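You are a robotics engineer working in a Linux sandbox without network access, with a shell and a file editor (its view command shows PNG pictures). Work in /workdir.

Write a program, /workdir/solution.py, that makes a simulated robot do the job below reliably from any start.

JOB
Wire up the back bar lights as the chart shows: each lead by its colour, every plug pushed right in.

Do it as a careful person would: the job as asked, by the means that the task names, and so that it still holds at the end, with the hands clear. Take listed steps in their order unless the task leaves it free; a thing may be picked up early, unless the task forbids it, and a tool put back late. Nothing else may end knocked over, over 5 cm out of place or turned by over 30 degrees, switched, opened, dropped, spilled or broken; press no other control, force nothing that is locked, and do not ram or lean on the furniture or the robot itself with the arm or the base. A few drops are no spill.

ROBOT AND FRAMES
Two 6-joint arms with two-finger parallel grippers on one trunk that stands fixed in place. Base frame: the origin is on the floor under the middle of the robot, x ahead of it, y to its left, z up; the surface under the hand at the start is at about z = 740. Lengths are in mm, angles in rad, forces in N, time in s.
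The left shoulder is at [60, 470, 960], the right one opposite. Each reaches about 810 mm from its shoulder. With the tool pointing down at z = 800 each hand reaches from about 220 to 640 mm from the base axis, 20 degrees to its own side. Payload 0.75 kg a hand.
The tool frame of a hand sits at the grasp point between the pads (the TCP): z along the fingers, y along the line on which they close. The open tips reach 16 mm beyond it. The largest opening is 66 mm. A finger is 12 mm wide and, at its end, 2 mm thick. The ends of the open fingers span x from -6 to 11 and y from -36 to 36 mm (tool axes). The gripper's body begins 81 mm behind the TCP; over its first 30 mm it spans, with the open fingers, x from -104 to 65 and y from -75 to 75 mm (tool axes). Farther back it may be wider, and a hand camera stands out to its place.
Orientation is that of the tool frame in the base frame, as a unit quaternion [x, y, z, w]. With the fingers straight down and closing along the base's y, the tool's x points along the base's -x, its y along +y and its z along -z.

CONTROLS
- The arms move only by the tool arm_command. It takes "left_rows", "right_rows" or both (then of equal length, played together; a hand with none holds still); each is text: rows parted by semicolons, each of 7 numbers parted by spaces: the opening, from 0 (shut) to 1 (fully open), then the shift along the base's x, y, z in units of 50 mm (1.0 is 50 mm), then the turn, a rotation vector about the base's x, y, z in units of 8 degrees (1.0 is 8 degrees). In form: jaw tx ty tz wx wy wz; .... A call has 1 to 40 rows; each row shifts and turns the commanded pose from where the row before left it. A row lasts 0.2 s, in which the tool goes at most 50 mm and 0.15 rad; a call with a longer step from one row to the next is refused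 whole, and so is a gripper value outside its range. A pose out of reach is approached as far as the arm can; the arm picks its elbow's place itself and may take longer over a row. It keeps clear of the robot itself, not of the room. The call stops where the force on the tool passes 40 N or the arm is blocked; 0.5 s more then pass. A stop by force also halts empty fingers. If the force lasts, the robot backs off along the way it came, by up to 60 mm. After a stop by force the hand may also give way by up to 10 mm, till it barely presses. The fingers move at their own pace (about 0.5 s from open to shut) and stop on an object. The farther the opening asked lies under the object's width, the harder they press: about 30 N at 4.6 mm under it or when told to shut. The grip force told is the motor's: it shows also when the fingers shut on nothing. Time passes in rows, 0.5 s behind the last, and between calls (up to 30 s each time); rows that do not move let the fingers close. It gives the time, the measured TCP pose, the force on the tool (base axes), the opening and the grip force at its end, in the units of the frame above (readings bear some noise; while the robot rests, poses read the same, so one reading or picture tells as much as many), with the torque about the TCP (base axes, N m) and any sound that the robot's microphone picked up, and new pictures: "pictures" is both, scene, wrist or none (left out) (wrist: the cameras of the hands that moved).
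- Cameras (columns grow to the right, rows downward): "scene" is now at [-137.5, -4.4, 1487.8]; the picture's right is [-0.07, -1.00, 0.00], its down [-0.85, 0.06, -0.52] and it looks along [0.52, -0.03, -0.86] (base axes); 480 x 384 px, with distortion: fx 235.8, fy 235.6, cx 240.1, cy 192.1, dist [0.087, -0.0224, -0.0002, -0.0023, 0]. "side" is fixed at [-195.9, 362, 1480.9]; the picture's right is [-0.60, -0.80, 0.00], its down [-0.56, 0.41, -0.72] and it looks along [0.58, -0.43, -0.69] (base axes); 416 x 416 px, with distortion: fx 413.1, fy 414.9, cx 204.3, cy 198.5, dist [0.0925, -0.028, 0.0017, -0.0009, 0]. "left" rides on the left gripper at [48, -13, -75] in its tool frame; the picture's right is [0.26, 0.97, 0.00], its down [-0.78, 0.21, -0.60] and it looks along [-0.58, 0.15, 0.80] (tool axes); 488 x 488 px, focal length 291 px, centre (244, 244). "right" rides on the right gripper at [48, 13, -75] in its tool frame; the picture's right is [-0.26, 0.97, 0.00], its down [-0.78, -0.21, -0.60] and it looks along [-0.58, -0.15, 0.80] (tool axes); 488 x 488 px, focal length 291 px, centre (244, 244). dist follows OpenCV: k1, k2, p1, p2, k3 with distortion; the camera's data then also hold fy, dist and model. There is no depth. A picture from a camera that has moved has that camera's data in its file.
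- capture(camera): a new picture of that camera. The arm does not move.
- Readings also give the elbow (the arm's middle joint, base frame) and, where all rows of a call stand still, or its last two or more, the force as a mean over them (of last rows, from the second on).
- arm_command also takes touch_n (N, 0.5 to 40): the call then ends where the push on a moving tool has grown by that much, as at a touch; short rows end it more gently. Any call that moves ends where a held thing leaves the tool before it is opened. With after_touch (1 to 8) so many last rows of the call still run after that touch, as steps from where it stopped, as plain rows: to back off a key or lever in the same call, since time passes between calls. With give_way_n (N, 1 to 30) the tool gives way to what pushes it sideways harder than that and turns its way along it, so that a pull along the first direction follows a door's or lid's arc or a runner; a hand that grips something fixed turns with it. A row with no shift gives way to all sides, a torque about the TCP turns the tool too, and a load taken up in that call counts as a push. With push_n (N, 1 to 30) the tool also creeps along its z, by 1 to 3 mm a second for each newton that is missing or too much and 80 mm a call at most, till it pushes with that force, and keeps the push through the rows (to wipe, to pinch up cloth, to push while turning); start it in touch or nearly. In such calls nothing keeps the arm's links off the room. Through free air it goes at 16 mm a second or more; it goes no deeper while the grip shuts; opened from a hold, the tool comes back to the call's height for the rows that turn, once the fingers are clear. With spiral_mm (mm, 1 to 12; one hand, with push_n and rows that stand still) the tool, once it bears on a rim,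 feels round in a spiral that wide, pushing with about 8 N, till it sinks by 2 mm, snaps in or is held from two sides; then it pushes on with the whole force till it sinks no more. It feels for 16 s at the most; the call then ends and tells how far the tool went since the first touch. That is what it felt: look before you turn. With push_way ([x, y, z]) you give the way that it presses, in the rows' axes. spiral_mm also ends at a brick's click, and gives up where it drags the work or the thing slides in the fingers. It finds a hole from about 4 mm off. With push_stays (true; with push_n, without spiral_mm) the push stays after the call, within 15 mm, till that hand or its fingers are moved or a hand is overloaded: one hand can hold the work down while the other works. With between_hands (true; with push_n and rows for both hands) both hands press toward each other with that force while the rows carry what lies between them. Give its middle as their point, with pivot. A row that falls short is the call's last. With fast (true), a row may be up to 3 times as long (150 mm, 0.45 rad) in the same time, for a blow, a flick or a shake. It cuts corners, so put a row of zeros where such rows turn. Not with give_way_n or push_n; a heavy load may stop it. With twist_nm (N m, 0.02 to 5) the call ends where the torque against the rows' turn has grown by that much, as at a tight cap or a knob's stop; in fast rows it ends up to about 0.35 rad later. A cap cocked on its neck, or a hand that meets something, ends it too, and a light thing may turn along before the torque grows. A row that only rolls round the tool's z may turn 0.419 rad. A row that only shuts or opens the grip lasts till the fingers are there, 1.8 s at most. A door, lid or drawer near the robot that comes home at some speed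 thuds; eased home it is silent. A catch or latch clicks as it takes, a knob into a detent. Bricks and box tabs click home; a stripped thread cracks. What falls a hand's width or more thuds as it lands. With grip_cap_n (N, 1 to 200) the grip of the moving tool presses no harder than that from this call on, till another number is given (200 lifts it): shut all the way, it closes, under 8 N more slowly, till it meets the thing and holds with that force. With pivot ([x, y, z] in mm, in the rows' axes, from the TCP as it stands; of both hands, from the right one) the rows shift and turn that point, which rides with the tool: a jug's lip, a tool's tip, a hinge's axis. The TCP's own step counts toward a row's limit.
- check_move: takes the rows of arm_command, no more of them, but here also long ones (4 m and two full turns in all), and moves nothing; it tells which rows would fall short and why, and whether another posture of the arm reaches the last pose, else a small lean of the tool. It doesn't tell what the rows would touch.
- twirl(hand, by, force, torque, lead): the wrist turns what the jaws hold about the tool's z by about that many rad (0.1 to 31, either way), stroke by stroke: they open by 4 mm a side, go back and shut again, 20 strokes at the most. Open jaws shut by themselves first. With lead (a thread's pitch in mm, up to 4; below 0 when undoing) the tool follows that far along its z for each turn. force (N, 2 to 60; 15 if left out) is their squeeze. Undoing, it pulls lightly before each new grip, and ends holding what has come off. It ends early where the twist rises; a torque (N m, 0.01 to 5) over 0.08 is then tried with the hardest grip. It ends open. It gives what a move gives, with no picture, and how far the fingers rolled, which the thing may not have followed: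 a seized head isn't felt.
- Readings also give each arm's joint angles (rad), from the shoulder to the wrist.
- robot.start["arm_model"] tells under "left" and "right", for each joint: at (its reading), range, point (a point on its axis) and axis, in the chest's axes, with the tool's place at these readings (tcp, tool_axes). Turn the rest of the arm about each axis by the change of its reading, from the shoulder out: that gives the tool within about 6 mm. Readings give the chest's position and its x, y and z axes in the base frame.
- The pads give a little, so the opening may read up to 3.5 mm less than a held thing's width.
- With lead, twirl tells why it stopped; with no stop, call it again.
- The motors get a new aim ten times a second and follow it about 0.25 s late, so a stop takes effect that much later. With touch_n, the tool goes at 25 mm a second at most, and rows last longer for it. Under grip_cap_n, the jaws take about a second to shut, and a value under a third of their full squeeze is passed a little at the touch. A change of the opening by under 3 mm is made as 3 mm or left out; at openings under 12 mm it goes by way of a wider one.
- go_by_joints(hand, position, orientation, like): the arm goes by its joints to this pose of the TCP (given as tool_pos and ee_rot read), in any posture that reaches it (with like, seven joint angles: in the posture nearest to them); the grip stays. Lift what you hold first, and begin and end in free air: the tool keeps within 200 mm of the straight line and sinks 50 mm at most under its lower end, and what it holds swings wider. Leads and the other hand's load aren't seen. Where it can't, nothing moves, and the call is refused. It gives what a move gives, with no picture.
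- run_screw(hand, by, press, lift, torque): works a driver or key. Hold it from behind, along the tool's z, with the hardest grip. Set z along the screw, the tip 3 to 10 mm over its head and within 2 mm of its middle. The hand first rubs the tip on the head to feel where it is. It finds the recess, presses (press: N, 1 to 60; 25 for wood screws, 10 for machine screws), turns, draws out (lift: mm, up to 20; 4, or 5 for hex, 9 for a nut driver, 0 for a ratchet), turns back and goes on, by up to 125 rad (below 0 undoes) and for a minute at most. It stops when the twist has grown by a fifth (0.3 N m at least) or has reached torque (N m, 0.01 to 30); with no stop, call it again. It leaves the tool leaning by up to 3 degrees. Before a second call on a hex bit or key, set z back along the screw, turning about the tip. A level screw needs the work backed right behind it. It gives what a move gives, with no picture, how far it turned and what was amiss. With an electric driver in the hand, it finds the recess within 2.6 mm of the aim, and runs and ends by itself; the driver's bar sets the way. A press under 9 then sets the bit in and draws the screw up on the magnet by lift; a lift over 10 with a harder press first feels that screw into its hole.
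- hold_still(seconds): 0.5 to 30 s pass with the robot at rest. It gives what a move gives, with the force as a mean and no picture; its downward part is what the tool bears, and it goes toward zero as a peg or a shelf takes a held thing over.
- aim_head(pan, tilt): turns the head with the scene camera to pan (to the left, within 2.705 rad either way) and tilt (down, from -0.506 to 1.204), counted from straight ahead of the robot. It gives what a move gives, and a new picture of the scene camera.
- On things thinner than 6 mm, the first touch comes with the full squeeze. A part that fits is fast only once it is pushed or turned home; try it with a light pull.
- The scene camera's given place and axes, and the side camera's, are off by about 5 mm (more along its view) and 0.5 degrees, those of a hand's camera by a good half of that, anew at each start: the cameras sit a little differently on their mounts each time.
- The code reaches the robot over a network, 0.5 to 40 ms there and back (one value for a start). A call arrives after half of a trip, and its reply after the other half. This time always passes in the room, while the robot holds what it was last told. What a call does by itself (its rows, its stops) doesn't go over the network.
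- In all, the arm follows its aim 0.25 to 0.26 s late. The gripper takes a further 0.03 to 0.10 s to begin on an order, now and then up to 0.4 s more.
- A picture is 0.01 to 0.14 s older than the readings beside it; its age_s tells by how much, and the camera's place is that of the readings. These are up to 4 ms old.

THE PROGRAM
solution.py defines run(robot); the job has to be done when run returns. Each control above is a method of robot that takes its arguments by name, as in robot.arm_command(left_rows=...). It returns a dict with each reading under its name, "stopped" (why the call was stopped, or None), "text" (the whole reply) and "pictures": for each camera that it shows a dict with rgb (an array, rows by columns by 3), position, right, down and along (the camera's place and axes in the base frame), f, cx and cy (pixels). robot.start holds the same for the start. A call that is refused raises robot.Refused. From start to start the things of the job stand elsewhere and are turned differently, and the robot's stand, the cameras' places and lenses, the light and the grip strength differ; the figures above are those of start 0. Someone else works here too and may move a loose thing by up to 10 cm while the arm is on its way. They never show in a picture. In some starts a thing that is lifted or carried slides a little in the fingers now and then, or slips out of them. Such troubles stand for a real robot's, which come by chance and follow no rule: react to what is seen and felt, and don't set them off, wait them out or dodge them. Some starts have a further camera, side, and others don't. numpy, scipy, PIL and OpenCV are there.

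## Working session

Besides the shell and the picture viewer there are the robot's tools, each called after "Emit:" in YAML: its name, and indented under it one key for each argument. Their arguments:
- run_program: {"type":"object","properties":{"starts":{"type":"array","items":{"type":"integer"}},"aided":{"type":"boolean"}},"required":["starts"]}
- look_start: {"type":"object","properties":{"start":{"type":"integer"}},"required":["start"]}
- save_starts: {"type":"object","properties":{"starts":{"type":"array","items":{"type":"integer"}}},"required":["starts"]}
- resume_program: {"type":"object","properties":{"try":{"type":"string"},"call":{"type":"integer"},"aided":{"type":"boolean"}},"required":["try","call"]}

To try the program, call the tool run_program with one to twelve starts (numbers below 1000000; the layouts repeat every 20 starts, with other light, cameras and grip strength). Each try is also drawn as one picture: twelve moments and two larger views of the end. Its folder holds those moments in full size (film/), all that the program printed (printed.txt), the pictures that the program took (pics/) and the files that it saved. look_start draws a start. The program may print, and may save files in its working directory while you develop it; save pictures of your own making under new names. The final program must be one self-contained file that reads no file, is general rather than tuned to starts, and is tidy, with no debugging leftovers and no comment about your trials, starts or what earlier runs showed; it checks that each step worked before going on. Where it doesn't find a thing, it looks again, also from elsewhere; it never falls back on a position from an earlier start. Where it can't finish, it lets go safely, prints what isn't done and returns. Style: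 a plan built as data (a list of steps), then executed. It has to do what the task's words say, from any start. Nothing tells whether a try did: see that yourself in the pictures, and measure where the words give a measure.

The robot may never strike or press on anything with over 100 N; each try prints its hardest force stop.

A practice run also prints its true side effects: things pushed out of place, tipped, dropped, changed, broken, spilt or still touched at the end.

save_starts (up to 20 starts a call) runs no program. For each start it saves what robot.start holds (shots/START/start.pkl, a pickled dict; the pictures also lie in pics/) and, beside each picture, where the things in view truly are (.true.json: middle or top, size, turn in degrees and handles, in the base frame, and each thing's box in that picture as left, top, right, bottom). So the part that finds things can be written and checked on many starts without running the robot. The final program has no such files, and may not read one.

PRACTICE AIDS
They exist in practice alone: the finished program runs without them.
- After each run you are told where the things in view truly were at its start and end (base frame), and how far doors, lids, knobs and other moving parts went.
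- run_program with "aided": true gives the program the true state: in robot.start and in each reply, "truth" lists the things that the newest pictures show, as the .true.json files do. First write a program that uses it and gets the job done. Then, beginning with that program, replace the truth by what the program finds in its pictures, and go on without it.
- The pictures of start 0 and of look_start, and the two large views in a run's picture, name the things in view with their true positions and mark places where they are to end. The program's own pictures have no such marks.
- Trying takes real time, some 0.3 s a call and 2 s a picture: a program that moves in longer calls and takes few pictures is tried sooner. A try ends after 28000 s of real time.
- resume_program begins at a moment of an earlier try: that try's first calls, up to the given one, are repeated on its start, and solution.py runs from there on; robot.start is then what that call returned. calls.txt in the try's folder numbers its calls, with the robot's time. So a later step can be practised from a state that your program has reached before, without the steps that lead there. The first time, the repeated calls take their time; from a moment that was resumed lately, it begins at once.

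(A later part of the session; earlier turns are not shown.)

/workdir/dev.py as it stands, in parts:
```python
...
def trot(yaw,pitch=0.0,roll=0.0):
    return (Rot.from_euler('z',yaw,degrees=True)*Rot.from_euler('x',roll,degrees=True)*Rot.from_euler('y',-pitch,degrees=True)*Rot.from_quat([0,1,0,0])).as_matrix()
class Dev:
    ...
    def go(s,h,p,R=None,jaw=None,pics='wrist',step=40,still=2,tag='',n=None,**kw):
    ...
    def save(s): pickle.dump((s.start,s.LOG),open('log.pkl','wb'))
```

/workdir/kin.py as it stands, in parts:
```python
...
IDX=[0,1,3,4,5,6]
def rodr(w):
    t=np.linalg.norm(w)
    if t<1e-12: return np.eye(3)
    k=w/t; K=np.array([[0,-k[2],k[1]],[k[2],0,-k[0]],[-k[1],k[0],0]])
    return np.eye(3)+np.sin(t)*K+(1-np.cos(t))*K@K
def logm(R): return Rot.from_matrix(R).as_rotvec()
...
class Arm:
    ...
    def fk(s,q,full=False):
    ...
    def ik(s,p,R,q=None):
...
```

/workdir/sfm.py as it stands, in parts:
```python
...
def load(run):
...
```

```bash
cd /workdir; cat > kfit.py <<'EOF'
from sfm import *
from scipy.optimize import least_squares
np.set_printoptions(precision=2,suppress=True,linewidth=170)
def prep(run):
    st,V=load(run);C,R,X,obs,en=pickle.load(open(run+'/sfm.pkl','rb'))
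    cnt=np.bincount(obs[0][en<1],minlength=len(V))
    good=np.bincount(obs[1][en<0.7],minlength=len(X))>=4
    P=X[good&(X[:,0]<440)&(np.abs(X[:,2]-740)<25)&(X[:,0]>230)]
    for th in (20,5,2,1,0.7,0.5):
        if th==20: m=np.ones(len(P),bool)
        else: m=np.abs(np.c_[P[:,:2],np.ones(len(P))]@co-P[:,2])<th
        co=np.linalg.lstsq(np.c_[P[m,:2],np.ones(m.sum())],P[m,2],rcond=None)[0]
    n=np.r_[-co[:2],1];n/=np.linalg.norm(n);G=rodr(np.cross(n,[0,0,1]));o=np.array([400,0,co@[400,0,1]])
    print('plane',co*[57.3,57.3,1],o,m.sum(),len(P))
    tr=lambda x:(x-o)@G.T+[400,0,740]
    C=tr(C);X=tr(X);R=G@R
    A={h:Arm(st,h) for h in('left','right')}
    for k,v in enumerate(V):
        h=v['h'];r=v['r'];v['ct']=C[k];v['Rt']=R[k];v['cnt']=cnt[k]
        v['p']=np.array(r[h+'_tool_pos']);v['Rp']=Rot.from_quat(r[h+'_ee_rot']).as_matrix()
        v['q']=A[h].ik(v['p'],v['Rp'],np.array(r[h+'_joint angles'])[IDX])[0]
        v['F']=np.array(r[h+'_ft_force']);v['M']=np.array(r[h+'_moment'])
    return st,V,A,X[good]
def grav(a,q):
    p,R,P,Ax=a.fk(q,True)
    ms=[((P[1]+P[2])/2,1.2,1),((P[2]+P[3])/2,0.9,2),((P[3]+P[4])/2,0.4,3),(P[5],0.3,4),(p-R[:,2]*110,0.7,5)]
    return np.array([sum(Ax[j]@np.cross(c-P[j],[0,0,-9.81*m])/1000 for c,m,l in ms if l>=j) for j in range(6)])
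if __name__=='__main__':
  for run in sys.argv[1:]:
    st,V,A,X=prep(run)
    U=[v for v in V if v['tag']=='sfm' and v['cnt']>45 and v['F'][2]<7 and v['r'][v['h']+'_width']>66]
    for v in U: v['g']=grav(A[v['h']],v['q']); v['fk']=A[v['h']].fk(v['q'])
    def res(x,use,out=False):
        G=rodr(np.array([0,0,x[0]]));E=[]
        for v in U:
            y=x[4:28] if v['h']=='left' else x[28:52]
            p,R=A[v['h']].fk(v['q']+y[:6]+use*(y[12:18]*v['g']+y[18:24]*np.tanh(v['g']/0.1)))
            p0,R0=v['fk']
            c=p+R@(R0.T@(v['c']-p0)+y[6:9]);Rc=R@rodr(y[9:12])@R0.T@v['R']
            ct=(G@(v['ct']-[400,0,740]))*(1+x[3])+[400+x[1],x[2],740]
            E.append(np.r_[ct-c,np.degrees(logm(G@v['Rt']@Rc.T))*4])
        if out: return np.array(E)
        pr=np.r_[[0.1]*6,[3]*3,[0.006]*3,[0.05]*6,[0.02]*6]
        return np.r_[np.ravel(E),x[4:28]/pr,x[28:52]/pr]
    for use in (0,1):
        s=least_squares(res,np.zeros(52),args=(use,),x_scale='jac',max_nfev=8);x=s.x
        E=res(x,use,True);print(run,use,len(U),'rms',E.std(0)/[1,1,1,4,4,4],'gauge',x[:4]*[57.3,1,1,100])
        for y in (x[4:28],x[28:52]): print('  off',np.degrees(y[:6]),'cam',y[6:9],np.degrees(y[9:12]),'comp',np.degrees(y[12:18]),'bl',np.degrees(y[18:24]))
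    pickle.dump((x,),open(run+'/kfit.pkl','wb'))
    for v in U[::9]: print(v['h'],v['p'],v['ct']-v['c'],np.degrees(logm(v['Rt']@v['R'].T)),v['g'])
EOF
python3 kfit.py runs/003_start0 runs/003_start7
```

```text
plane [  0.7    0.1  744.29] [400.    0.  749.2] 151 200
runs/003_start0 0 65 rms [2.03 4.02 1.71 0.45 0.38 0.21] gauge [-0.24  3.53 -2.16  3.47]
  off [ 0.47  0.12  0.47  0.74 -0.53 -0.25] cam [1.82 0.91 2.58] [0.34 0.07 0.18] comp [ 0. -0. -0.  0. -0.  0.] bl [ 0. -0. -0.  0. -0. -0.]
  off [-0.27  0.21 -0.2   2.32  0.06  1.12] cam [-0.39  0.68  4.46] [0.08 0.53 1.04] comp [0. 0. 0. 0. 0. 0.] bl [0. 0. 0. 0. 0. 0.]
runs/003_start0 1 65 rms [1.74 3.85 1.57 0.46 0.3  0.3 ] gauge [-0.22  3.22 -1.75  3.6 ]
  off [ 0.46 -0.02  0.27  0.65 -0.67 -0.26] cam [1.11 0.75 2.34] [ 0.41 -0.07  0.2 ] comp [ 0.   -0.    0.09  0.56  0.18 -0.  ] bl [-0.   -0.02  0.27  0.22 -0.16 -0.  ]
  off [-0.27  0.13 -0.15  1.8   0.02  1.05] cam [-0.83  0.54  3.92] [-0.01  0.28  0.97] comp [-0.    0.01  0.    1.63 -0.53  0.24] bl [ 0.    0.13 -0.15  0.62 -0.09  0.39]
right [ 384.3 -355.7  804.5] [ 3.95 20.5  -8.19] [ 1.88  0.37 -4.43] [ 0.    5.8   2.37  0.12 -0.42  0.  ]
right [ 374.9 -219.4  811.4] [ 2.68 11.54 -8.42] [ 1.88  1.39 -4.17] [ 0.    7.72  3.07  0.28 -0.21  0.  ]
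right [ 378.8 -100.8  805.6] [ 1.81  3.06 -8.23] [ 1.81  2.09 -3.72] [ 0.   10.09  3.83  0.33 -0.06  0.  ]
right [ 315.  -242.   821.6] [ 7.9  18.45 -9.91] [ 1.8  1.5 -4.4] [0.   5.48 2.93 0.03 0.14 0.  ]
left [412.8 271.7 842.5] [-10.92  -8.34 -10.99] [-1.01  0.51 -0.46] [ 0.    8.16  3.8   0.18  0.02 -0.  ]
left [391.6 204.8 890.2] [ -9.93  -3.79 -14.43] [-1.49  0.46 -0.44] [ 0.    9.19  4.28  0.04 -0.1   0.  ]
left [415.6  92.1 893.2] [ -9.2    2.67 -15.5 ] [-1.42  0.47 -0.55] [ 0.   11.25  4.66 -0.03 -0.02  0.  ]
left [373.  137.3 867.5] [ -6.53  -8.09 -12.89] [-0.59 -0.19 -0.23] [ 0.    8.79  4.26 -0.09  0.19 -0.  ]
plane [ -1.03  -0.19 747.27] [400.     0.   740.11] 131 251
runs/003_start7 0 70 rms [1.03 0.98 0.71 0.29 0.28 0.21] gauge [-0.39  3.93  2.54  1.64]
  off [ 0.94  0.11  0.23 -1.9   0.52 -0.7 ] cam [ 3.64 -1.58 -1.56] [-0.31 -0.32  0.69] comp [-0.  0. -0.  0.  0. -0.] bl [-0. -0. -0.  0. -0.  0.]
  off [ 0.23  0.04 -0.13 -0.57  0.06  1.55] cam [-1.73  3.81  1.13] [-0.16  0.07  1.23] comp [0. 0. 0. 0. 0. 0.] bl [0. 0. 0. 0. 0. 0.]
runs/003_start7 1 70 rms [1.05 0.89 0.7  0.29 0.24 0.22] gauge [-0.36  3.94  2.79  1.66]
  off [ 0.94  0.03  0.09 -1.79  0.45 -0.68] cam [ 3.68 -1.29 -1.63] [-0.41 -0.28  0.66] comp [-0.    0.    0.03 -0.92  0.45  0.01] bl [-0.    0.03  0.09 -0.09  0.06  0.02]
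  off [ 0.26  0.04 -0.11 -0.3   0.15  1.57] cam [-1.82  3.75  1.11] [-0.16  0.07  1.23] comp [ 0.   -0.    0.01 -0.54  0.61 -0.21] bl [ 0.    0.04 -0.11 -0.19 -0.06 -0.34]
right [ 386.  -359.3  804.2] [ 2.74 10.53 -1.21] [ 1.67  0.13 -0.85] [ 0.    5.79  2.38  0.12 -0.42 -0.  ]
right [ 376.7 -221.8  812.5] [ 0.68  7.29 -2.78] [ 1.46 -0.39 -1.19] [ 0.    7.7   3.09  0.27 -0.2  -0.  ]
right [ 364.6 -150.7  857. ] [ 1.91  1.99 -4.96] [ 0.03 -0.91 -2.02] [ 0.    9.36  4.11  0.2  -0.05 -0.  ]
right [361.7 -18.9 849.2] [-2.13  3.25 -5.27] [ 0.38 -1.11 -2.31] [ 0.   11.93  4.57  0.3  -0.06 -0.  ]
left [413.9 336.3 797.2] [-13.38  -9.86  -2.54] [ 2.68 -0.34 -3.29] [ 0.    6.87  2.88  0.1   0.07 -0.  ]
left [396.2 185.3 800.3] [-11.28  -9.12  -3.58] [ 2.5  -1.46 -3.  ] [ 0.    8.27  3.15  0.23 -0.18 -0.  ]
left [368.8  62.8 817.5] [-9.43 -7.07 -2.88] [ 2.44 -1.47 -2.2 ] [ 0.   11.2   4.08  0.45 -0.2  -0.  ]
left [337.8 248.8 876.5] [ -9.72 -12.34  -4.73] [ 2.35 -0.56 -2.77] [ 0.    7.82  3.85  0.15 -0.19 -0.  ]
```

```bash
cd /workdir; cat > ortho.py <<'EOF'
from kfit import *
run='runs/003_start7'
st,V,A,X=prep(run);x,=pickle.load(open(run+'/kfit.pkl','rb'))
G=rodr(np.array([0,0,x[0]]));tr=lambda p:((p-[400,0,740])@G.T)*(1+x[3])+[400+x[1],x[2],740]
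X=tr(X)
for v in V: v['ct']=tr(v['ct']);v['Rt']=G@v['Rt']
pickle.dump((V,X),open('v/s7.pkl','wb'))
im=np.full((900,1700,3),255,np.uint8)
for p in X:
    u=int((420-p[1])*2);
    if 420<p[0]<620:
        col=tuple(int(c) for c in cv2.applyColorMap(np.uint8([[np.clip((p[2]-735)*3,0,255)]]),cv2.COLORMAP_JET)[0,0])
        cv2.circle(im,(u,int((620-p[0])*2.5)),2,col,-1)
        if p[0]<560: cv2.circle(im,(u,int(890-(p[2]-730)*3.5)),2,col,-1)
for xx in range(420,620,20): cv2.putText(im,str(xx),(0,int((620-xx)*2.5)),0,0.4,(0,0,0))
for zz in range(740,840,10): cv2.putText(im,str(zz),(0,int(890-(zz-730)*3.5)),0,0.4,(0,0,0))
for yy in range(-400,420,50): cv2.putText(im,str(yy),(int((420-yy)*2),520),0,0.4,(0,0,0))
cv2.imwrite('v/a.png',im)
EOF
python3 ortho.py
```

```text
plane [ -1.03  -0.19 747.27] [400.     0.   740.11] 131 251
```

View /workdir/v/a.png

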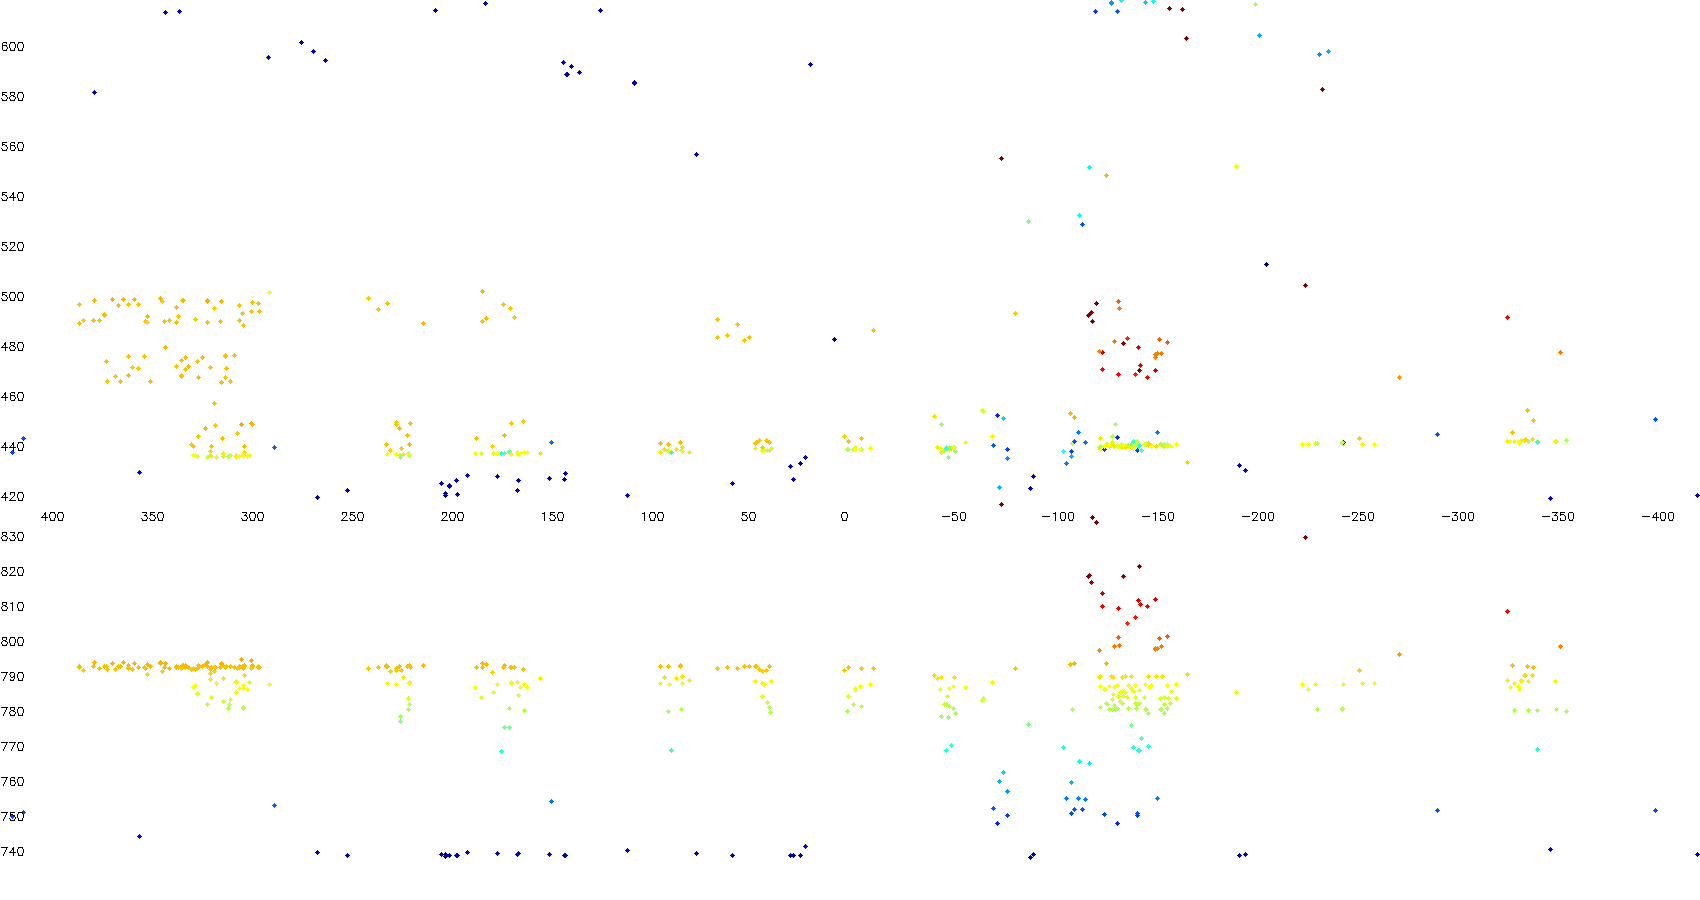

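```bash
cd /workdir; cat > ortho2.py <<'EOF'
from kfit import *
V,X=pickle.load(open('v/s7.pkl','rb'))
P=X[(X[:,0]>432)&(X[:,0]<445)&(X[:,2]>765)&(X[:,2]<790)]
m=np.ones(len(P),bool)
for th in (2,1,0.5,0.4):
    co=np.linalg.lstsq(np.c_[P[m,1],P[m,2]-770,np.ones(m.sum())],P[m,0],rcond=None)[0];m=np.abs(np.c_[P[:,1],P[:,2]-770,np.ones(len(P))]@co-P[:,0])<th
print(co*[57.3,57.3,1],m.mean())
Rb=rodr(np.array([0,0,-co[0]]));ob=np.array([co[2],0,739.3])
Xb=(X-ob)@Rb
for y0,y1 in((280,400),(150,260),(-70,110),(-170,-110),(-270,-210),(-370,-310)):
    m=(Xb[:,1]>y0)&(Xb[:,1]<y1)&(Xb[:,0]>2)&(Xb[:,0]<68)&(Xb[:,2]>45)&(Xb[:,2]<58);print(y0,np.round(np.median(Xb[m,2]),1),m.sum())
M={}
for h in('left','right'):
    g=np.percentile([v['rgb'].max(2) for v in V if v['h']==h],85,axis=0)
    M[h]=cv2.erode((g>70).astype(np.uint8),np.ones((9,9),np.uint8))
def ortho(G,n):
    W=G@Rb.T+ob;S=[];Wt=[]
    for v in V:
        if v['cnt']<45 or v['tag']!='sfm': continue
        d=W-v['ct'];Y=d@v['Rt'];z=np.maximum(Y[...,2],1);uv=(Y[...,:2]/z[...,None]*v['f']+243.5+0.25).astype(np.float32)
        im=cv2.remap(v['rgb'],uv[...,0],uv[...,1],cv2.INTER_CUBIC);ok=cv2.remap(M[v['h']],uv[...,0],uv[...,1],cv2.INTER_NEAREST)
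        r=np.linalg.norm(d,axis=-1);w=ok*(np.clip(-(d@n)/r,0,1)/r*100)**6
        S.append(im);Wt.append(w.astype(np.float32))
    S=np.array(S);Wt=np.array(Wt);o=np.argsort(-Wt,0)[:3]
    return np.median(np.take_along_axis(S,o[...,None],0),0).astype(np.uint8)
s=4
ys=410-np.arange(820*s)/s
def grid(vals,f): 
    Y,Z=np.meshgrid(ys,vals);return np.stack(f(Y,Z),-1)
zs=70-np.arange(70*s)/s;xs=85-np.arange(105*s)/s
F=ortho(grid(zs,lambda Y,Z:(0*Y,Y,Z)),np.array([-1,0,0.]))
T=ortho(grid(xs,lambda Y,X:(X,Y,0*Y+53.5)),np.array([0,0,1.]))
B=ortho(grid(xs,lambda Y,X:(X,Y,0*Y+12)),np.array([0,0,1.]))
pickle.dump((F,T,B,Rb,ob),open('v/ortho.pkl','wb'))
def ann(im,top):
    im=(255*(im[...,::-1]/255)**0.7).astype(np.uint8).copy()
    for y in range(-400,410,10):
        u=(410-y)*s;cv2.line(im,(u,0),(u,10 if y%50 else 20),(0,255,255))
        if y%50==0: cv2.putText(im,str(y),(u+2,28),0,0.45,(0,255,255))
    for z in range(-20,90,10):
        for u in (0,1640): cv2.line(im,(u,(top-z)*s),(u+10,(top-z)*s),(0,255,255));cv2.putText(im,str(z),(u+12,(top-z)*s+4),0,0.4,(0,255,255))
    return im
im=np.vstack([ann(T,85),ann(F,70)]);cv2.imwrite('v/a.png',np.vstack([im[:,:1640],im[:,1640:]]))
im=ann(B,85);cv2.imwrite('v/b.png',np.vstack([im[:,:1640],im[:,1640:]]))
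EOF
python3 ortho2.py
```

```text
[ -0.54   0.25 440.2 ] 0.7906976744186046
280 54.4 100
150 54.3 25
-70 54.3 22
-170 55.1 3
-270 53.4 1
-370 54.7 4
```

View /workdir/v/a.png

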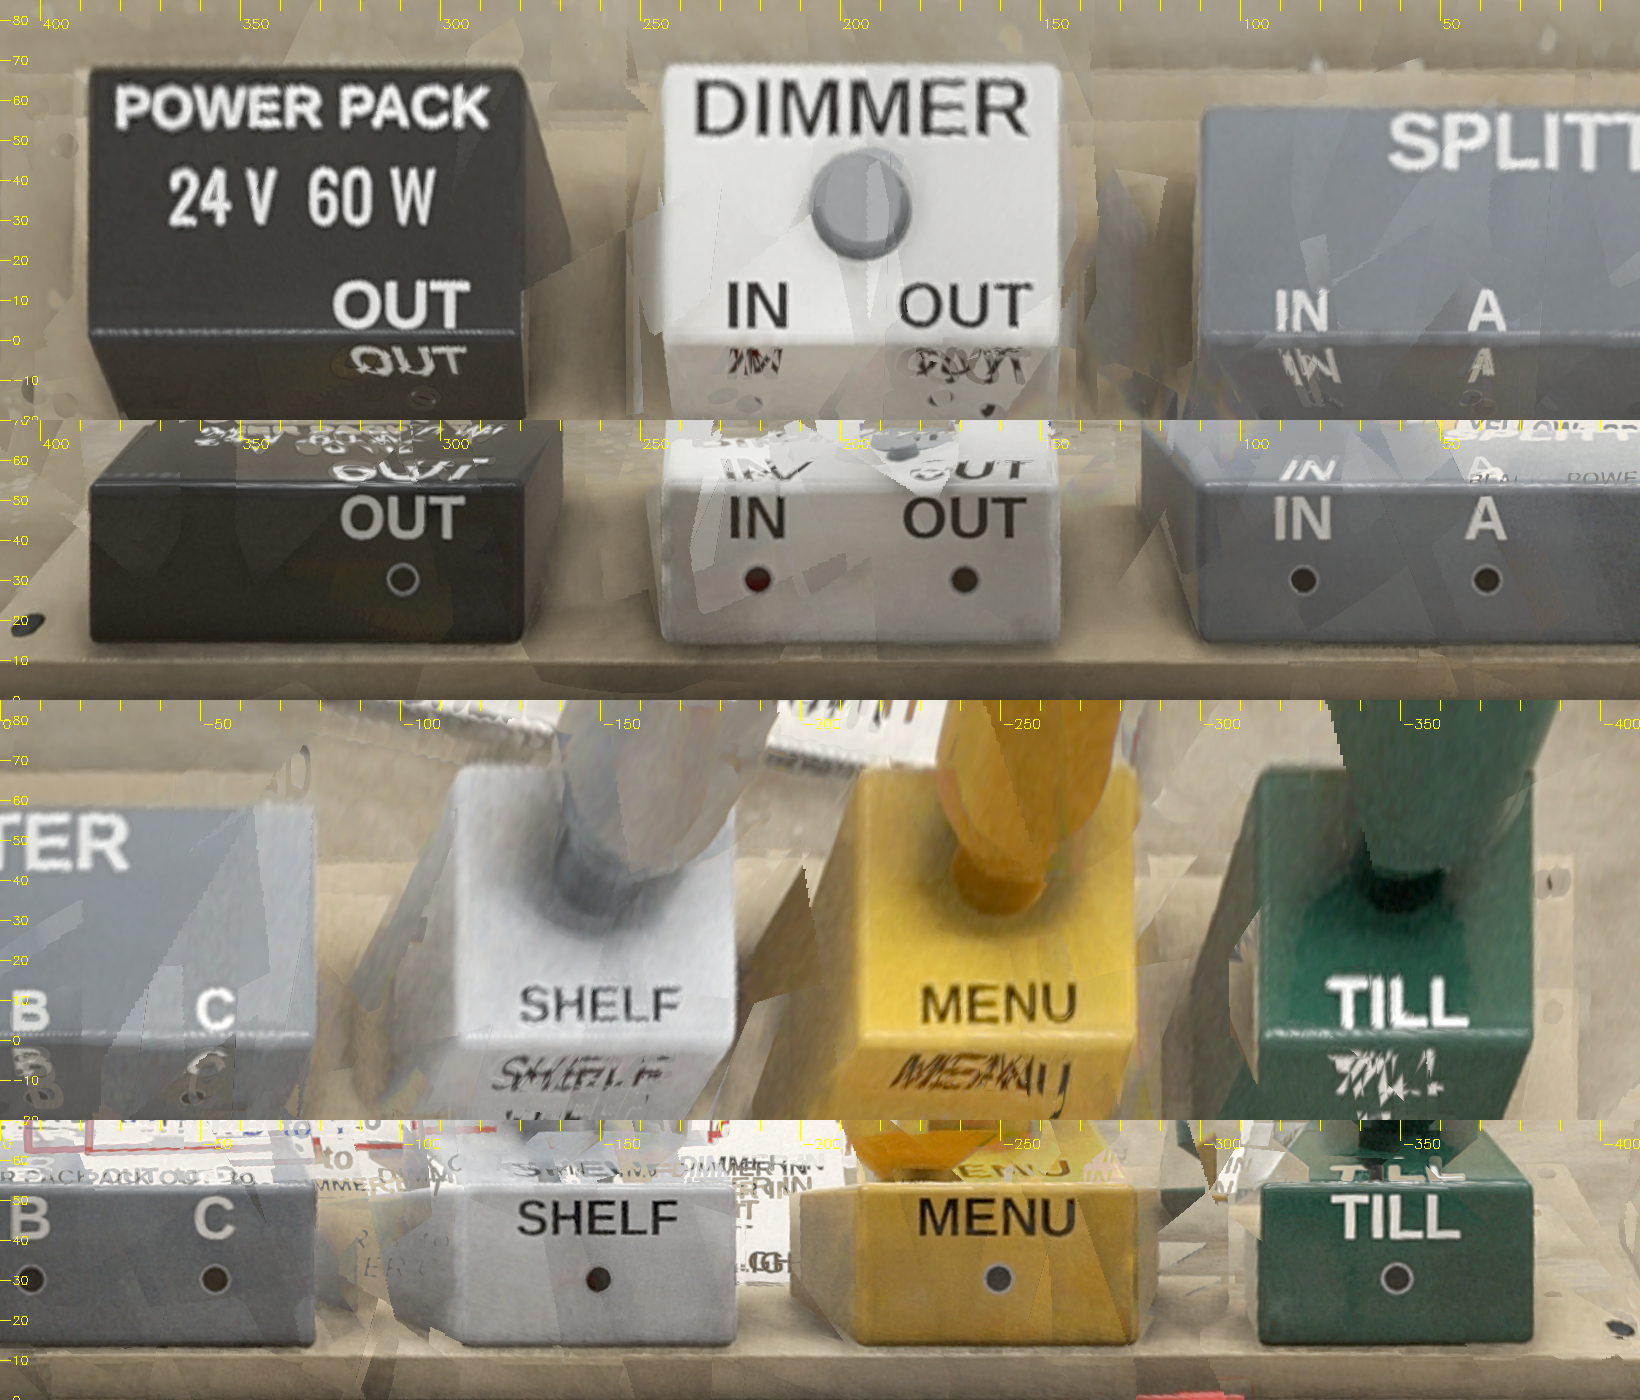

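View /workdir/v/b.png

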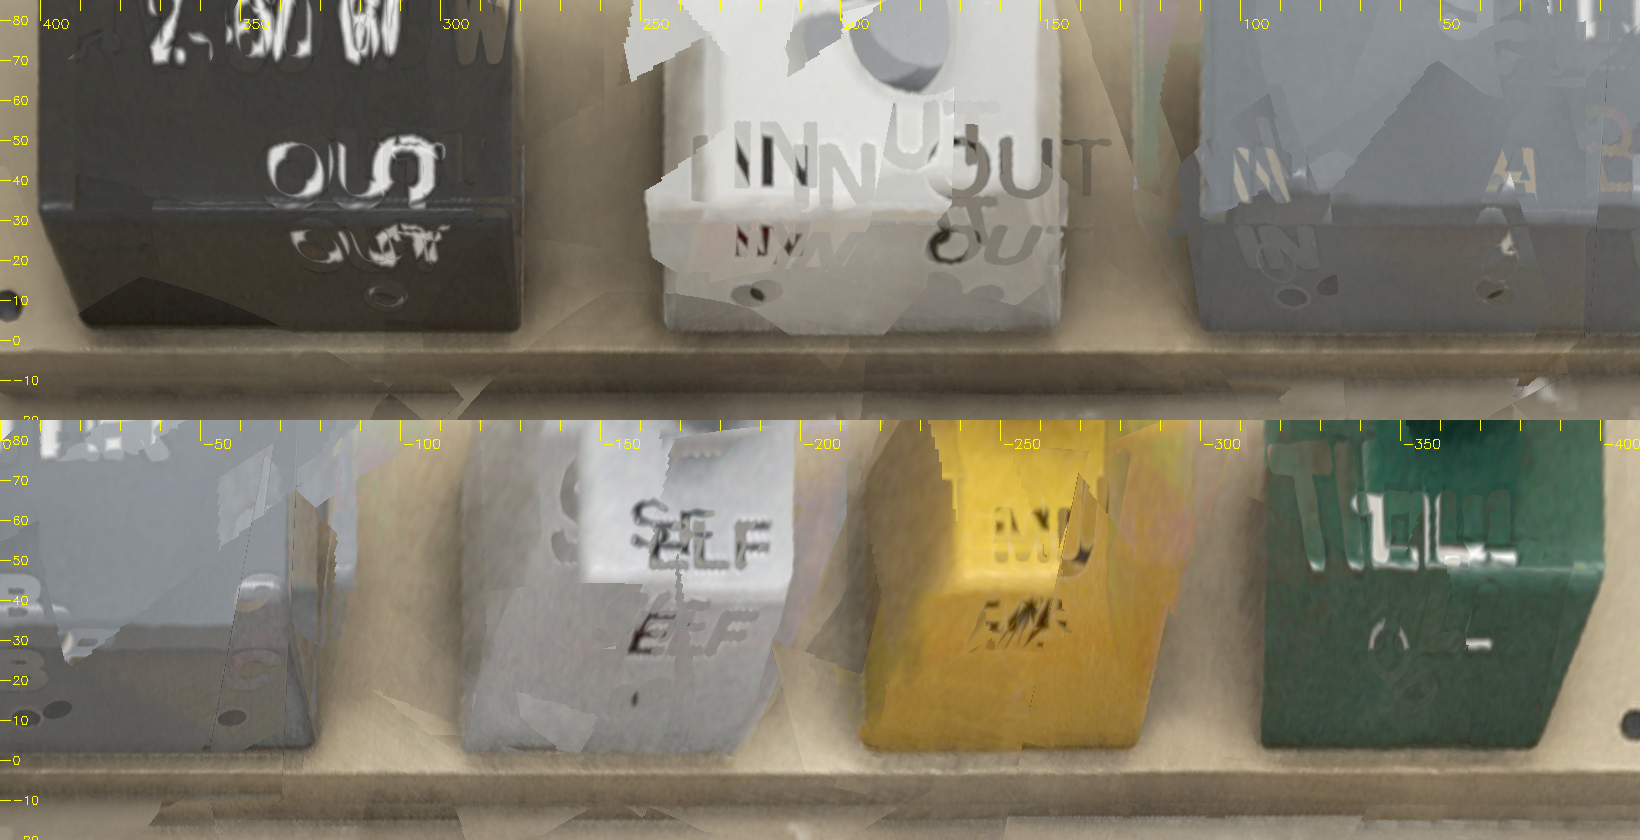

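```bash
cd /workdir; cat > fr.py <<'EOF'
from kin import *
np.set_printoptions(precision=1,suppress=True,linewidth=170)
for run in ('runs/003_start0','runs/003_start7'):
    st,L=pickle.load(open(run+'/log.pkl','rb'));a=Arm(st,'left');E=[];T=[];D=[];qp=None
    for l in L[108:131]:
        r=l['r'];q0=np.array(r['left_joint angles'])[IDX]
        q=a.ik(np.array(r['left_tool_pos']),Rot.from_quat(r['left_ee_rot']).as_matrix(),q0)[0];qc=a.ik(l['p'],l['R'],q)[0]
        p,R,P,Ax=a.fk(q,True);tau=np.cross(Ax,p-P)@np.array(r['left_mean force'])/1000+Ax@r['left_moment']
        E.append(qc-q);T.append(-tau)
        if qp is not None and run[-1]=='7': print((qc-q)*1000,np.sign(qc-qp),np.round(-tau*10))
        qp=qc
    E=np.array(E);T=np.array(T)
    for j in range(6):
        c=np.polyfit(E[:,j],T[:,j],1);print(j,'kp',round(c[0],1),'b',round(c[1],2),'res',round((np.polyval(c,E[:,j])-T[:,j]).std()/c[0]*1000,1),'mrad')
EOF
python3 fr.py
```

```text
0 kp 13.7 b -0.02 res 17.6 mrad
1 kp 92.8 b -0.48 res 5.5 mrad
2 kp 143.7 b 1.03 res 6.1 mrad
3 kp -7.0 b -0.03 res -21.5 mrad
4 kp -12.6 b -0.01 res -51.4 mrad
5 kp 2.3 b -0.01 res 26.4 mrad
[  0.9  18.8 -26.4 -18.5   7.6  13.5] [-1. -1. -1.  1.  1. -1.] [ -1. -10. -19.   0.  -6.   1.]
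[ 14.5   4.2 -20.4 -25.3  -3.7  13.1] [ 1. -1. -1. -1.  1. -1.] [  1. -17.  -8.  -1.   5.  -1.]
[ -0.6  18.8 -16.3  69.5   1.5 -73.1] [ 1.  1.  1. -1. -1.  1.] [ 0.  9.  9. -0. -2. -1.]
[  9.8  14.2 -17.   46.9  14.7 -35.8] [ 1. -1.  1. -1.  1.  1.] [-3.  1. 17.  2.  4. -1.]
[ -1.8  18.4 -22.2   3.7  11.8  -2.3] [-1. -1. -1.  1.  1. -1.] [  1.  -3. -24.  -2. -11.   0.]
[ -6.4   5.3 -29.2   6.8  13.4  -2.1] [-1. -1. -1.  1.  1. -1.] [ -1. -16.  -7.  -0.   6.   1.]
[  4.   29.3 -15.7 -16.8  11.5  22.3] [-1.  1.  1. -1. -1.  1.] [-2.  9.  8. -0.  0. -1.]
[ -1.6  27.4 -32.5  25.4  10.7 -15.8] [ 1.  1. -1. -1.  1.  1.] [  5.   1. -20.  -3.  -5.   1.]
[ -1.9   6.7 -29.4  11.7  12.7 -11.7] [-1. -1. -1.  1.  1. -1.] [ -0. -16. -15.  -2.  -1.   0.]
[  1.1  -5.1 -21.   -0.9  12.2   5.3] [-1. -1. -1.  1.  1. -1.] [ -1. -18. -10.  -1.   4.   0.]
[  8.1  18.4 -10.8   1.1   6.3   7.6] [ 1.  1.  1. -1. -1.  1.] [ 1. 13. 11.  1. -1. -0.]
[ 11.6   4.7 -25.9  56.8  18.3 -45.1] [ 1. -1.  1. -1.  1.  1.] [ -7. -10.  17.   2.  11.  -1.]
[  5.1  20.8 -24.2 -29.5   4.6  31.9] [-1. -1. -1.  1.  1. -1.] [ -2.  -3. -24.  -0. -11.   0.]
[  4.2  -0.5 -29.4  -8.5  12.   12.2] [ 1. -1. -1.  1.  1.  1.] [  1. -19.  -9.   2.   5.   1.]
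[  8.3  27.1 -26.9  30.   12.6 -25.2] [ 1.  1.  1. -1. -1.  1.] [ 1. 13. 11.  0.  0. -1.]
[ -3.2  18.4 -39.   52.1  12.2 -52.3] [ 1.  1. -1. -1.  1.  1.] [  3.   6. -17.  -3.  -5.  -0.]
[  6.4  12.8 -35.8 -16.9  19.1  14. ] [-1. -1. -1.  1.  1. -1.] [  0.  -9. -22.   1.  -9.   0.]
[ -3.1  -4.3 -24.6  10.5   9.7  -5.6] [ 1. -1. -1. -1.  1.  1.] [ -0. -20. -10.   0.   5.   0.]
[-0.8 17.  -7.6  7.1 -8.1 -3.6] [ 1.  1.  1. -1. -1.  1.] [ 0. 13. 11.  2.  0. -0.]
[ -3.5   6.1 -22.   32.3   2.9 -32. ] [ 1.  1. -1. -1.  1.  1.] [ 10.   2. -21.  -5. -11.  -0.]
[ -3.7 -12.5 -25.8   9.7  11.7 -12.9] [-1. -1. -1.  1.  1. -1.] [ -1. -24. -11.  -1.   3.   1.]
[ -7.8  22.6 -39.3   2.   23.3 -11. ] [-1.  1. -1.  1.  1. -1.] [ -0.  -5. -28.   0. -17.  -0.]
0 kp -16.6 b 0.07 res -17.4 mrad
1 kp 74.6 b -1.42 res 9.8 mrad
2 kp 116.3 b 2.11 res 9.3 mrad
3 kp -0.7 b -0.03 res -248.8 mrad
4 kp -7.7 b -0.08 res -87.7 mrad
5 kp 1.0 b 0.01 res 48.7 mrad
```

```bash
cd /workdir; cat > solution.py <<'EOF'
import sys; sys.path.insert(0,'/workdir')
from dev import *
import io,contextlib
def run(robot):
  D=Dev(robot); rng=np.random.default_rng(0)
  with contextlib.redirect_stdout(open('out.txt','w')):
    D.go('left',[300,350,950],trot(0),pics='none')
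    h='right';a=D.A[h]
    for p0 in ([400,-20,800],[400,-300,800]):
        D.go(h,[p0[0]-30,p0[1],900],trot(0,20),pics='none')
        D.go(h,p0,trot(0,30),pics='none')
        q0=a.ik(np.array(p0),trot(0,30))[0]
        amp=np.array([4,5,5,5,5,5])/1000
        q=q0.copy()
        for s in [1]*8+[-1]*16+[1]*16+[-1]*8:
            q=q+s*amp*[1,-1,-1,1,1,1]*0.7
            p,R=a.fk(q);D.go(h,p,R,pics='wrist' if p0[1]==-20 else 'none',tag='tri',still=2)
        for k in range(10):
            D.go(h,p0+rng.normal(0,8,3),trot(0,30),pics='none',tag='rnd')
    D.save()
EOF
```

```text
(no output)
```

Emit:
run_program:
  starts: [5,9]

```text
start 5: the program ran to its end; ended at 141 s after 121 calls; force stops 0; side effects: none; picture: runs/004_start5/film.png
truly, at the start (base frame, mm): black lead middle [421.0, 163.0, 743.0]; black plug middle [382.0, 294.0, 746.0], turned 16.0 degrees; black plug middle [461.0, 32.0, 746.0], turned 16.0 degrees; white lead middle [448.0, -195.0, 745.0]; white plug middle [465.0, -59.0, 746.0], turned 173.0 degrees; white plug middle [428.0, -330.0, 747.0], turned -176.0 degrees; red lead middle [453.0, 62.0, 743.0]; red plug middle [509.0, 292.0, 746.0], turned -21.0 degrees; red plug middle [395.0, -167.0, 746.0], turned -4.0 degrees; blue lead middle [419.0, -208.0, 748.0]; blue plug middle [378.0, 43.0, 746.0], turned 178.0 degrees; blue plug middle [464.0, -458.0, 746.0], turned -173.0 degrees; yellow lead middle [332.0, -91.0, 743.0]; yellow plug middle [345.0, 105.0, 746.0], turned -178.0 degrees; yellow plug middle [318.0, -288.0, 746.0], turned 27.0 degrees
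truly, at the end (base frame, mm): black lead middle [421.0, 163.0, 743.0]; black plug middle [382.0, 294.0, 746.0], turned 16.0 degrees; black plug middle [461.0, 32.0, 746.0], turned 16.0 degrees; white lead middle [448.0, -195.0, 745.0]; white plug middle [465.0, -59.0, 746.0], turned 173.0 degrees; white plug middle [428.0, -330.0, 747.0], turned -176.0 degrees; red lead middle [453.0, 62.0, 743.0]; red plug middle [509.0, 292.0, 746.0], turned -21.0 degrees; red plug middle [395.0, -167.0, 746.0], turned -4.0 degrees; blue lead middle [419.0, -208.0, 748.0]; blue plug middle [378.0, 43.0, 746.0], turned 178.0 degrees; blue plug middle [464.0, -458.0, 746.0], turned -173.0 degrees; yellow lead middle [332.0, -91.0, 743.0]; yellow plug middle [345.0, 105.0, 746.0], turned -178.0 degrees; yellow plug middle [318.0, -288.0, 746.0], turned 27.0 degrees

start 9: the program ran to its end; ended at 142 s after 121 calls; force stops 0; side effects: none; picture: runs/004_start9/film.png
truly, at the start (base frame, mm): black lead middle [505.0, 282.0, 743.0]; black plug middle [512.0, 418.0, 746.0], turned -3.0 degrees; black plug middle [500.0, 145.0, 746.0], turned -2.0 degrees; white lead middle [472.0, -235.0, 743.0]; white plug middle [500.0, -101.0, 746.0], turned -12.0 degrees; white plug middle [444.0, -369.0, 746.0], turned -11.0 degrees; red lead middle [426.0, 95.0, 744.0]; red plug middle [414.0, 332.0, 746.0], turned -178.0 degrees; red plug middle [446.0, -141.0, 747.0], turned -156.0 degrees; blue lead middle [459.0, 12.0, 743.0]; blue plug middle [516.0, 262.0, 747.0], turned 70.0 degrees; blue plug middle [409.0, -240.0, 746.0], turned 7.0 degrees; yellow lead middle [330.0, 40.0, 743.0]; yellow plug middle [325.0, 236.0, 746.0], turned -173.0 degrees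; yellow plug middle [335.0, -157.0, 746.0], turned 32.0 degrees
truly, at the end (base frame, mm): black lead middle [505.0, 282.0, 743.0]; black plug middle [512.0, 418.0, 746.0], turned -3.0 degrees; black plug middle [500.0, 145.0, 746.0], turned -2.0 degrees; white lead middle [472.0, -235.0, 743.0]; white plug middle [500.0, -101.0, 746.0], turned -12.0 degrees; white plug middle [444.0, -369.0, 746.0], turned -11.0 degrees; red lead middle [426.0, 95.0, 744.0]; red plug middle [414.0, 332.0, 746.0], turned -178.0 degrees; red plug middle [446.0, -141.0, 747.0], turned -156.0 degrees; blue lead middle [459.0, 12.0, 743.0]; blue plug middle [516.0, 262.0, 747.0], turned 70.0 degrees; blue plug middle [409.0, -240.0, 746.0], turned 7.0 degrees; yellow lead middle [330.0, 40.0, 743.0]; yellow plug middle [325.0, 236.0, 746.0], turned -173.0 degrees; yellow plug middle [335.0, -157.0, 746.0], turned 32.0 degrees
```

```bash
cd /workdir; grep -h "\['" runs/004*/out.txt | cut -c1-200 | head -5; cat > fr.py <<'EOF'
from kin import *
import cv2
np.set_printoptions(precision=1,suppress=True,linewidth=170)
im=np.full((4*260,6*260,3),255,np.uint8)
for ri,run in enumerate(('runs/004_start5','runs/004_start9')):
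  st,L=pickle.load(open(run+'/log.pkl','rb'));a=Arm(st,'right')
  L=[l for l in L if l['tag']=='tri']
  for k in range(2):
    E=[];T=[];Q=[];QC=[]
    for l in L[k*48:k*48+48]:
        r=l['r'];q0=np.array(r['right_joint angles'])[IDX]
        q=a.ik(np.array(r['right_tool_pos']),Rot.from_quat(r['right_ee_rot']).as_matrix(),q0)[0];qc=a.ik(l['p'],l['R'],q)[0]
        p,R,P,Ax=a.fk(q,True);tau=np.cross(Ax,p-P)@np.array(r['right_mean force'])/1000+Ax@r['right_moment']
        Q.append(q0);QC.append(qc);T.append(-tau)
    Q=np.array(Q);QC=np.array(QC);T=np.array(T);E=QC-Q
    print(run,k,np.round(QC.mean(0),2).tolist())
    for j in range(6):
        c=np.polyfit(E[:,j],T[:,j],1);print('  ',j,'kp',round(c[0],1),'b',round(c[1],2),'res',round((np.polyval(c,E[:,j])-T[:,j]).std()/c[0]*1000,1),'mrad; range',np.percentile(E[:,j],[3,97])*1000)
        m=QC[:,j].mean();pts=np.c_[(QC[:,j]-m)*3500+130+260*j,130-(Q[:,j]-m)*3500+260*(ri*2+k)].astype(np.int32)
        cv2.polylines(im,[pts],False,(200,0,0));[cv2.circle(im,tuple(map(int,p)),2,(0,0,255),-1) for p in pts]
        cv2.line(im,(260*j+20,260*(ri*2+k)+240),(260*j+240,260*(ri*2+k)+20),(180,180,180))
cv2.imwrite('v/a.png',im)
EOF
python3 fr.py
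```

```text
runs/004_start5 0 [1.08, 0.78, 1.33, -0.62, 0.86, 1.46]
   0 kp 93.5 b 0.15 res 4.2 mrad; range [-6.7  3.9]
   1 kp 151.4 b -0.14 res 4.9 mrad; range [-19.   14.7]
   2 kp 176.1 b 3.26 res 6.9 mrad; range [-30.   -7.9]
   3 kp -14.2 b 0.06 res -14.6 mrad; range [-1.1 17.3]
   4 kp -67.9 b 0.64 res -9.7 mrad; range [ 0.9 16.3]
   5 kp 6.2 b 0.03 res 10.9 mrad; range [-12.4   0.3]
runs/004_start5 1 [0.62, 0.28, 2.32, -1.26, 0.31, 1.8]
   0 kp 50.8 b -0.21 res 3.3 mrad; range [-2.6  9.7]
   1 kp 132.5 b -1.89 res 2.7 mrad; range [ 0.1 23.7]
   2 kp 159.6 b 2.02 res 4.4 mrad; range [-20.3  -3.6]
   3 kp 3.4 b 0.03 res 29.5 mrad; range [-28.   23.5]
   4 kp 0.1 b 0.1 res 1687.8 mrad; range [ 1.6 15.6]
   5 kp 1.6 b -0.01 res 37.5 mrad; range [-19.2  37.3]
runs/004_start9 0 [1.08, 0.78, 1.33, -0.62, 0.86, 1.46]
   0 kp 61.7 b -0.12 res 5.7 mrad; range [-5.4  6.1]
   1 kp 153.1 b -1.24 res 3.6 mrad; range [-12.1  20.8]
   2 kp 158.4 b 4.88 res 6.4 mrad; range [-39.8 -19.4]
   3 kp -14.9 b 0.07 res -12.7 mrad; range [-0.7 15.7]
   4 kp -18.2 b 0.56 res -33.3 mrad; range [10.  23.4]
   5 kp 8.0 b 0.03 res 6.7 mrad; range [-12.1   1.8]
runs/004_start9 1 [0.62, 0.28, 2.32, -1.26, 0.31, 1.81]
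   0 kp 45.0 b -0.31 res 3.8 mrad; range [ 1.1 13.1]
   1 kp 112.8 b -2.36 res 3.7 mrad; range [ 2.7 30.6]
   2 kp 162.2 b 2.54 res 4.0 mrad; range [-22.6  -9.4]
   3 kp 3.4 b 0.05 res 30.3 mrad; range [-41.6  11.1]
   4 kp 11.2 b -0.01 res 17.7 mrad; range [ 5.8 17.4]
   5 kp 1.1 b -0.04 res 53.2 mrad; range [ 0.1 50.4]
```

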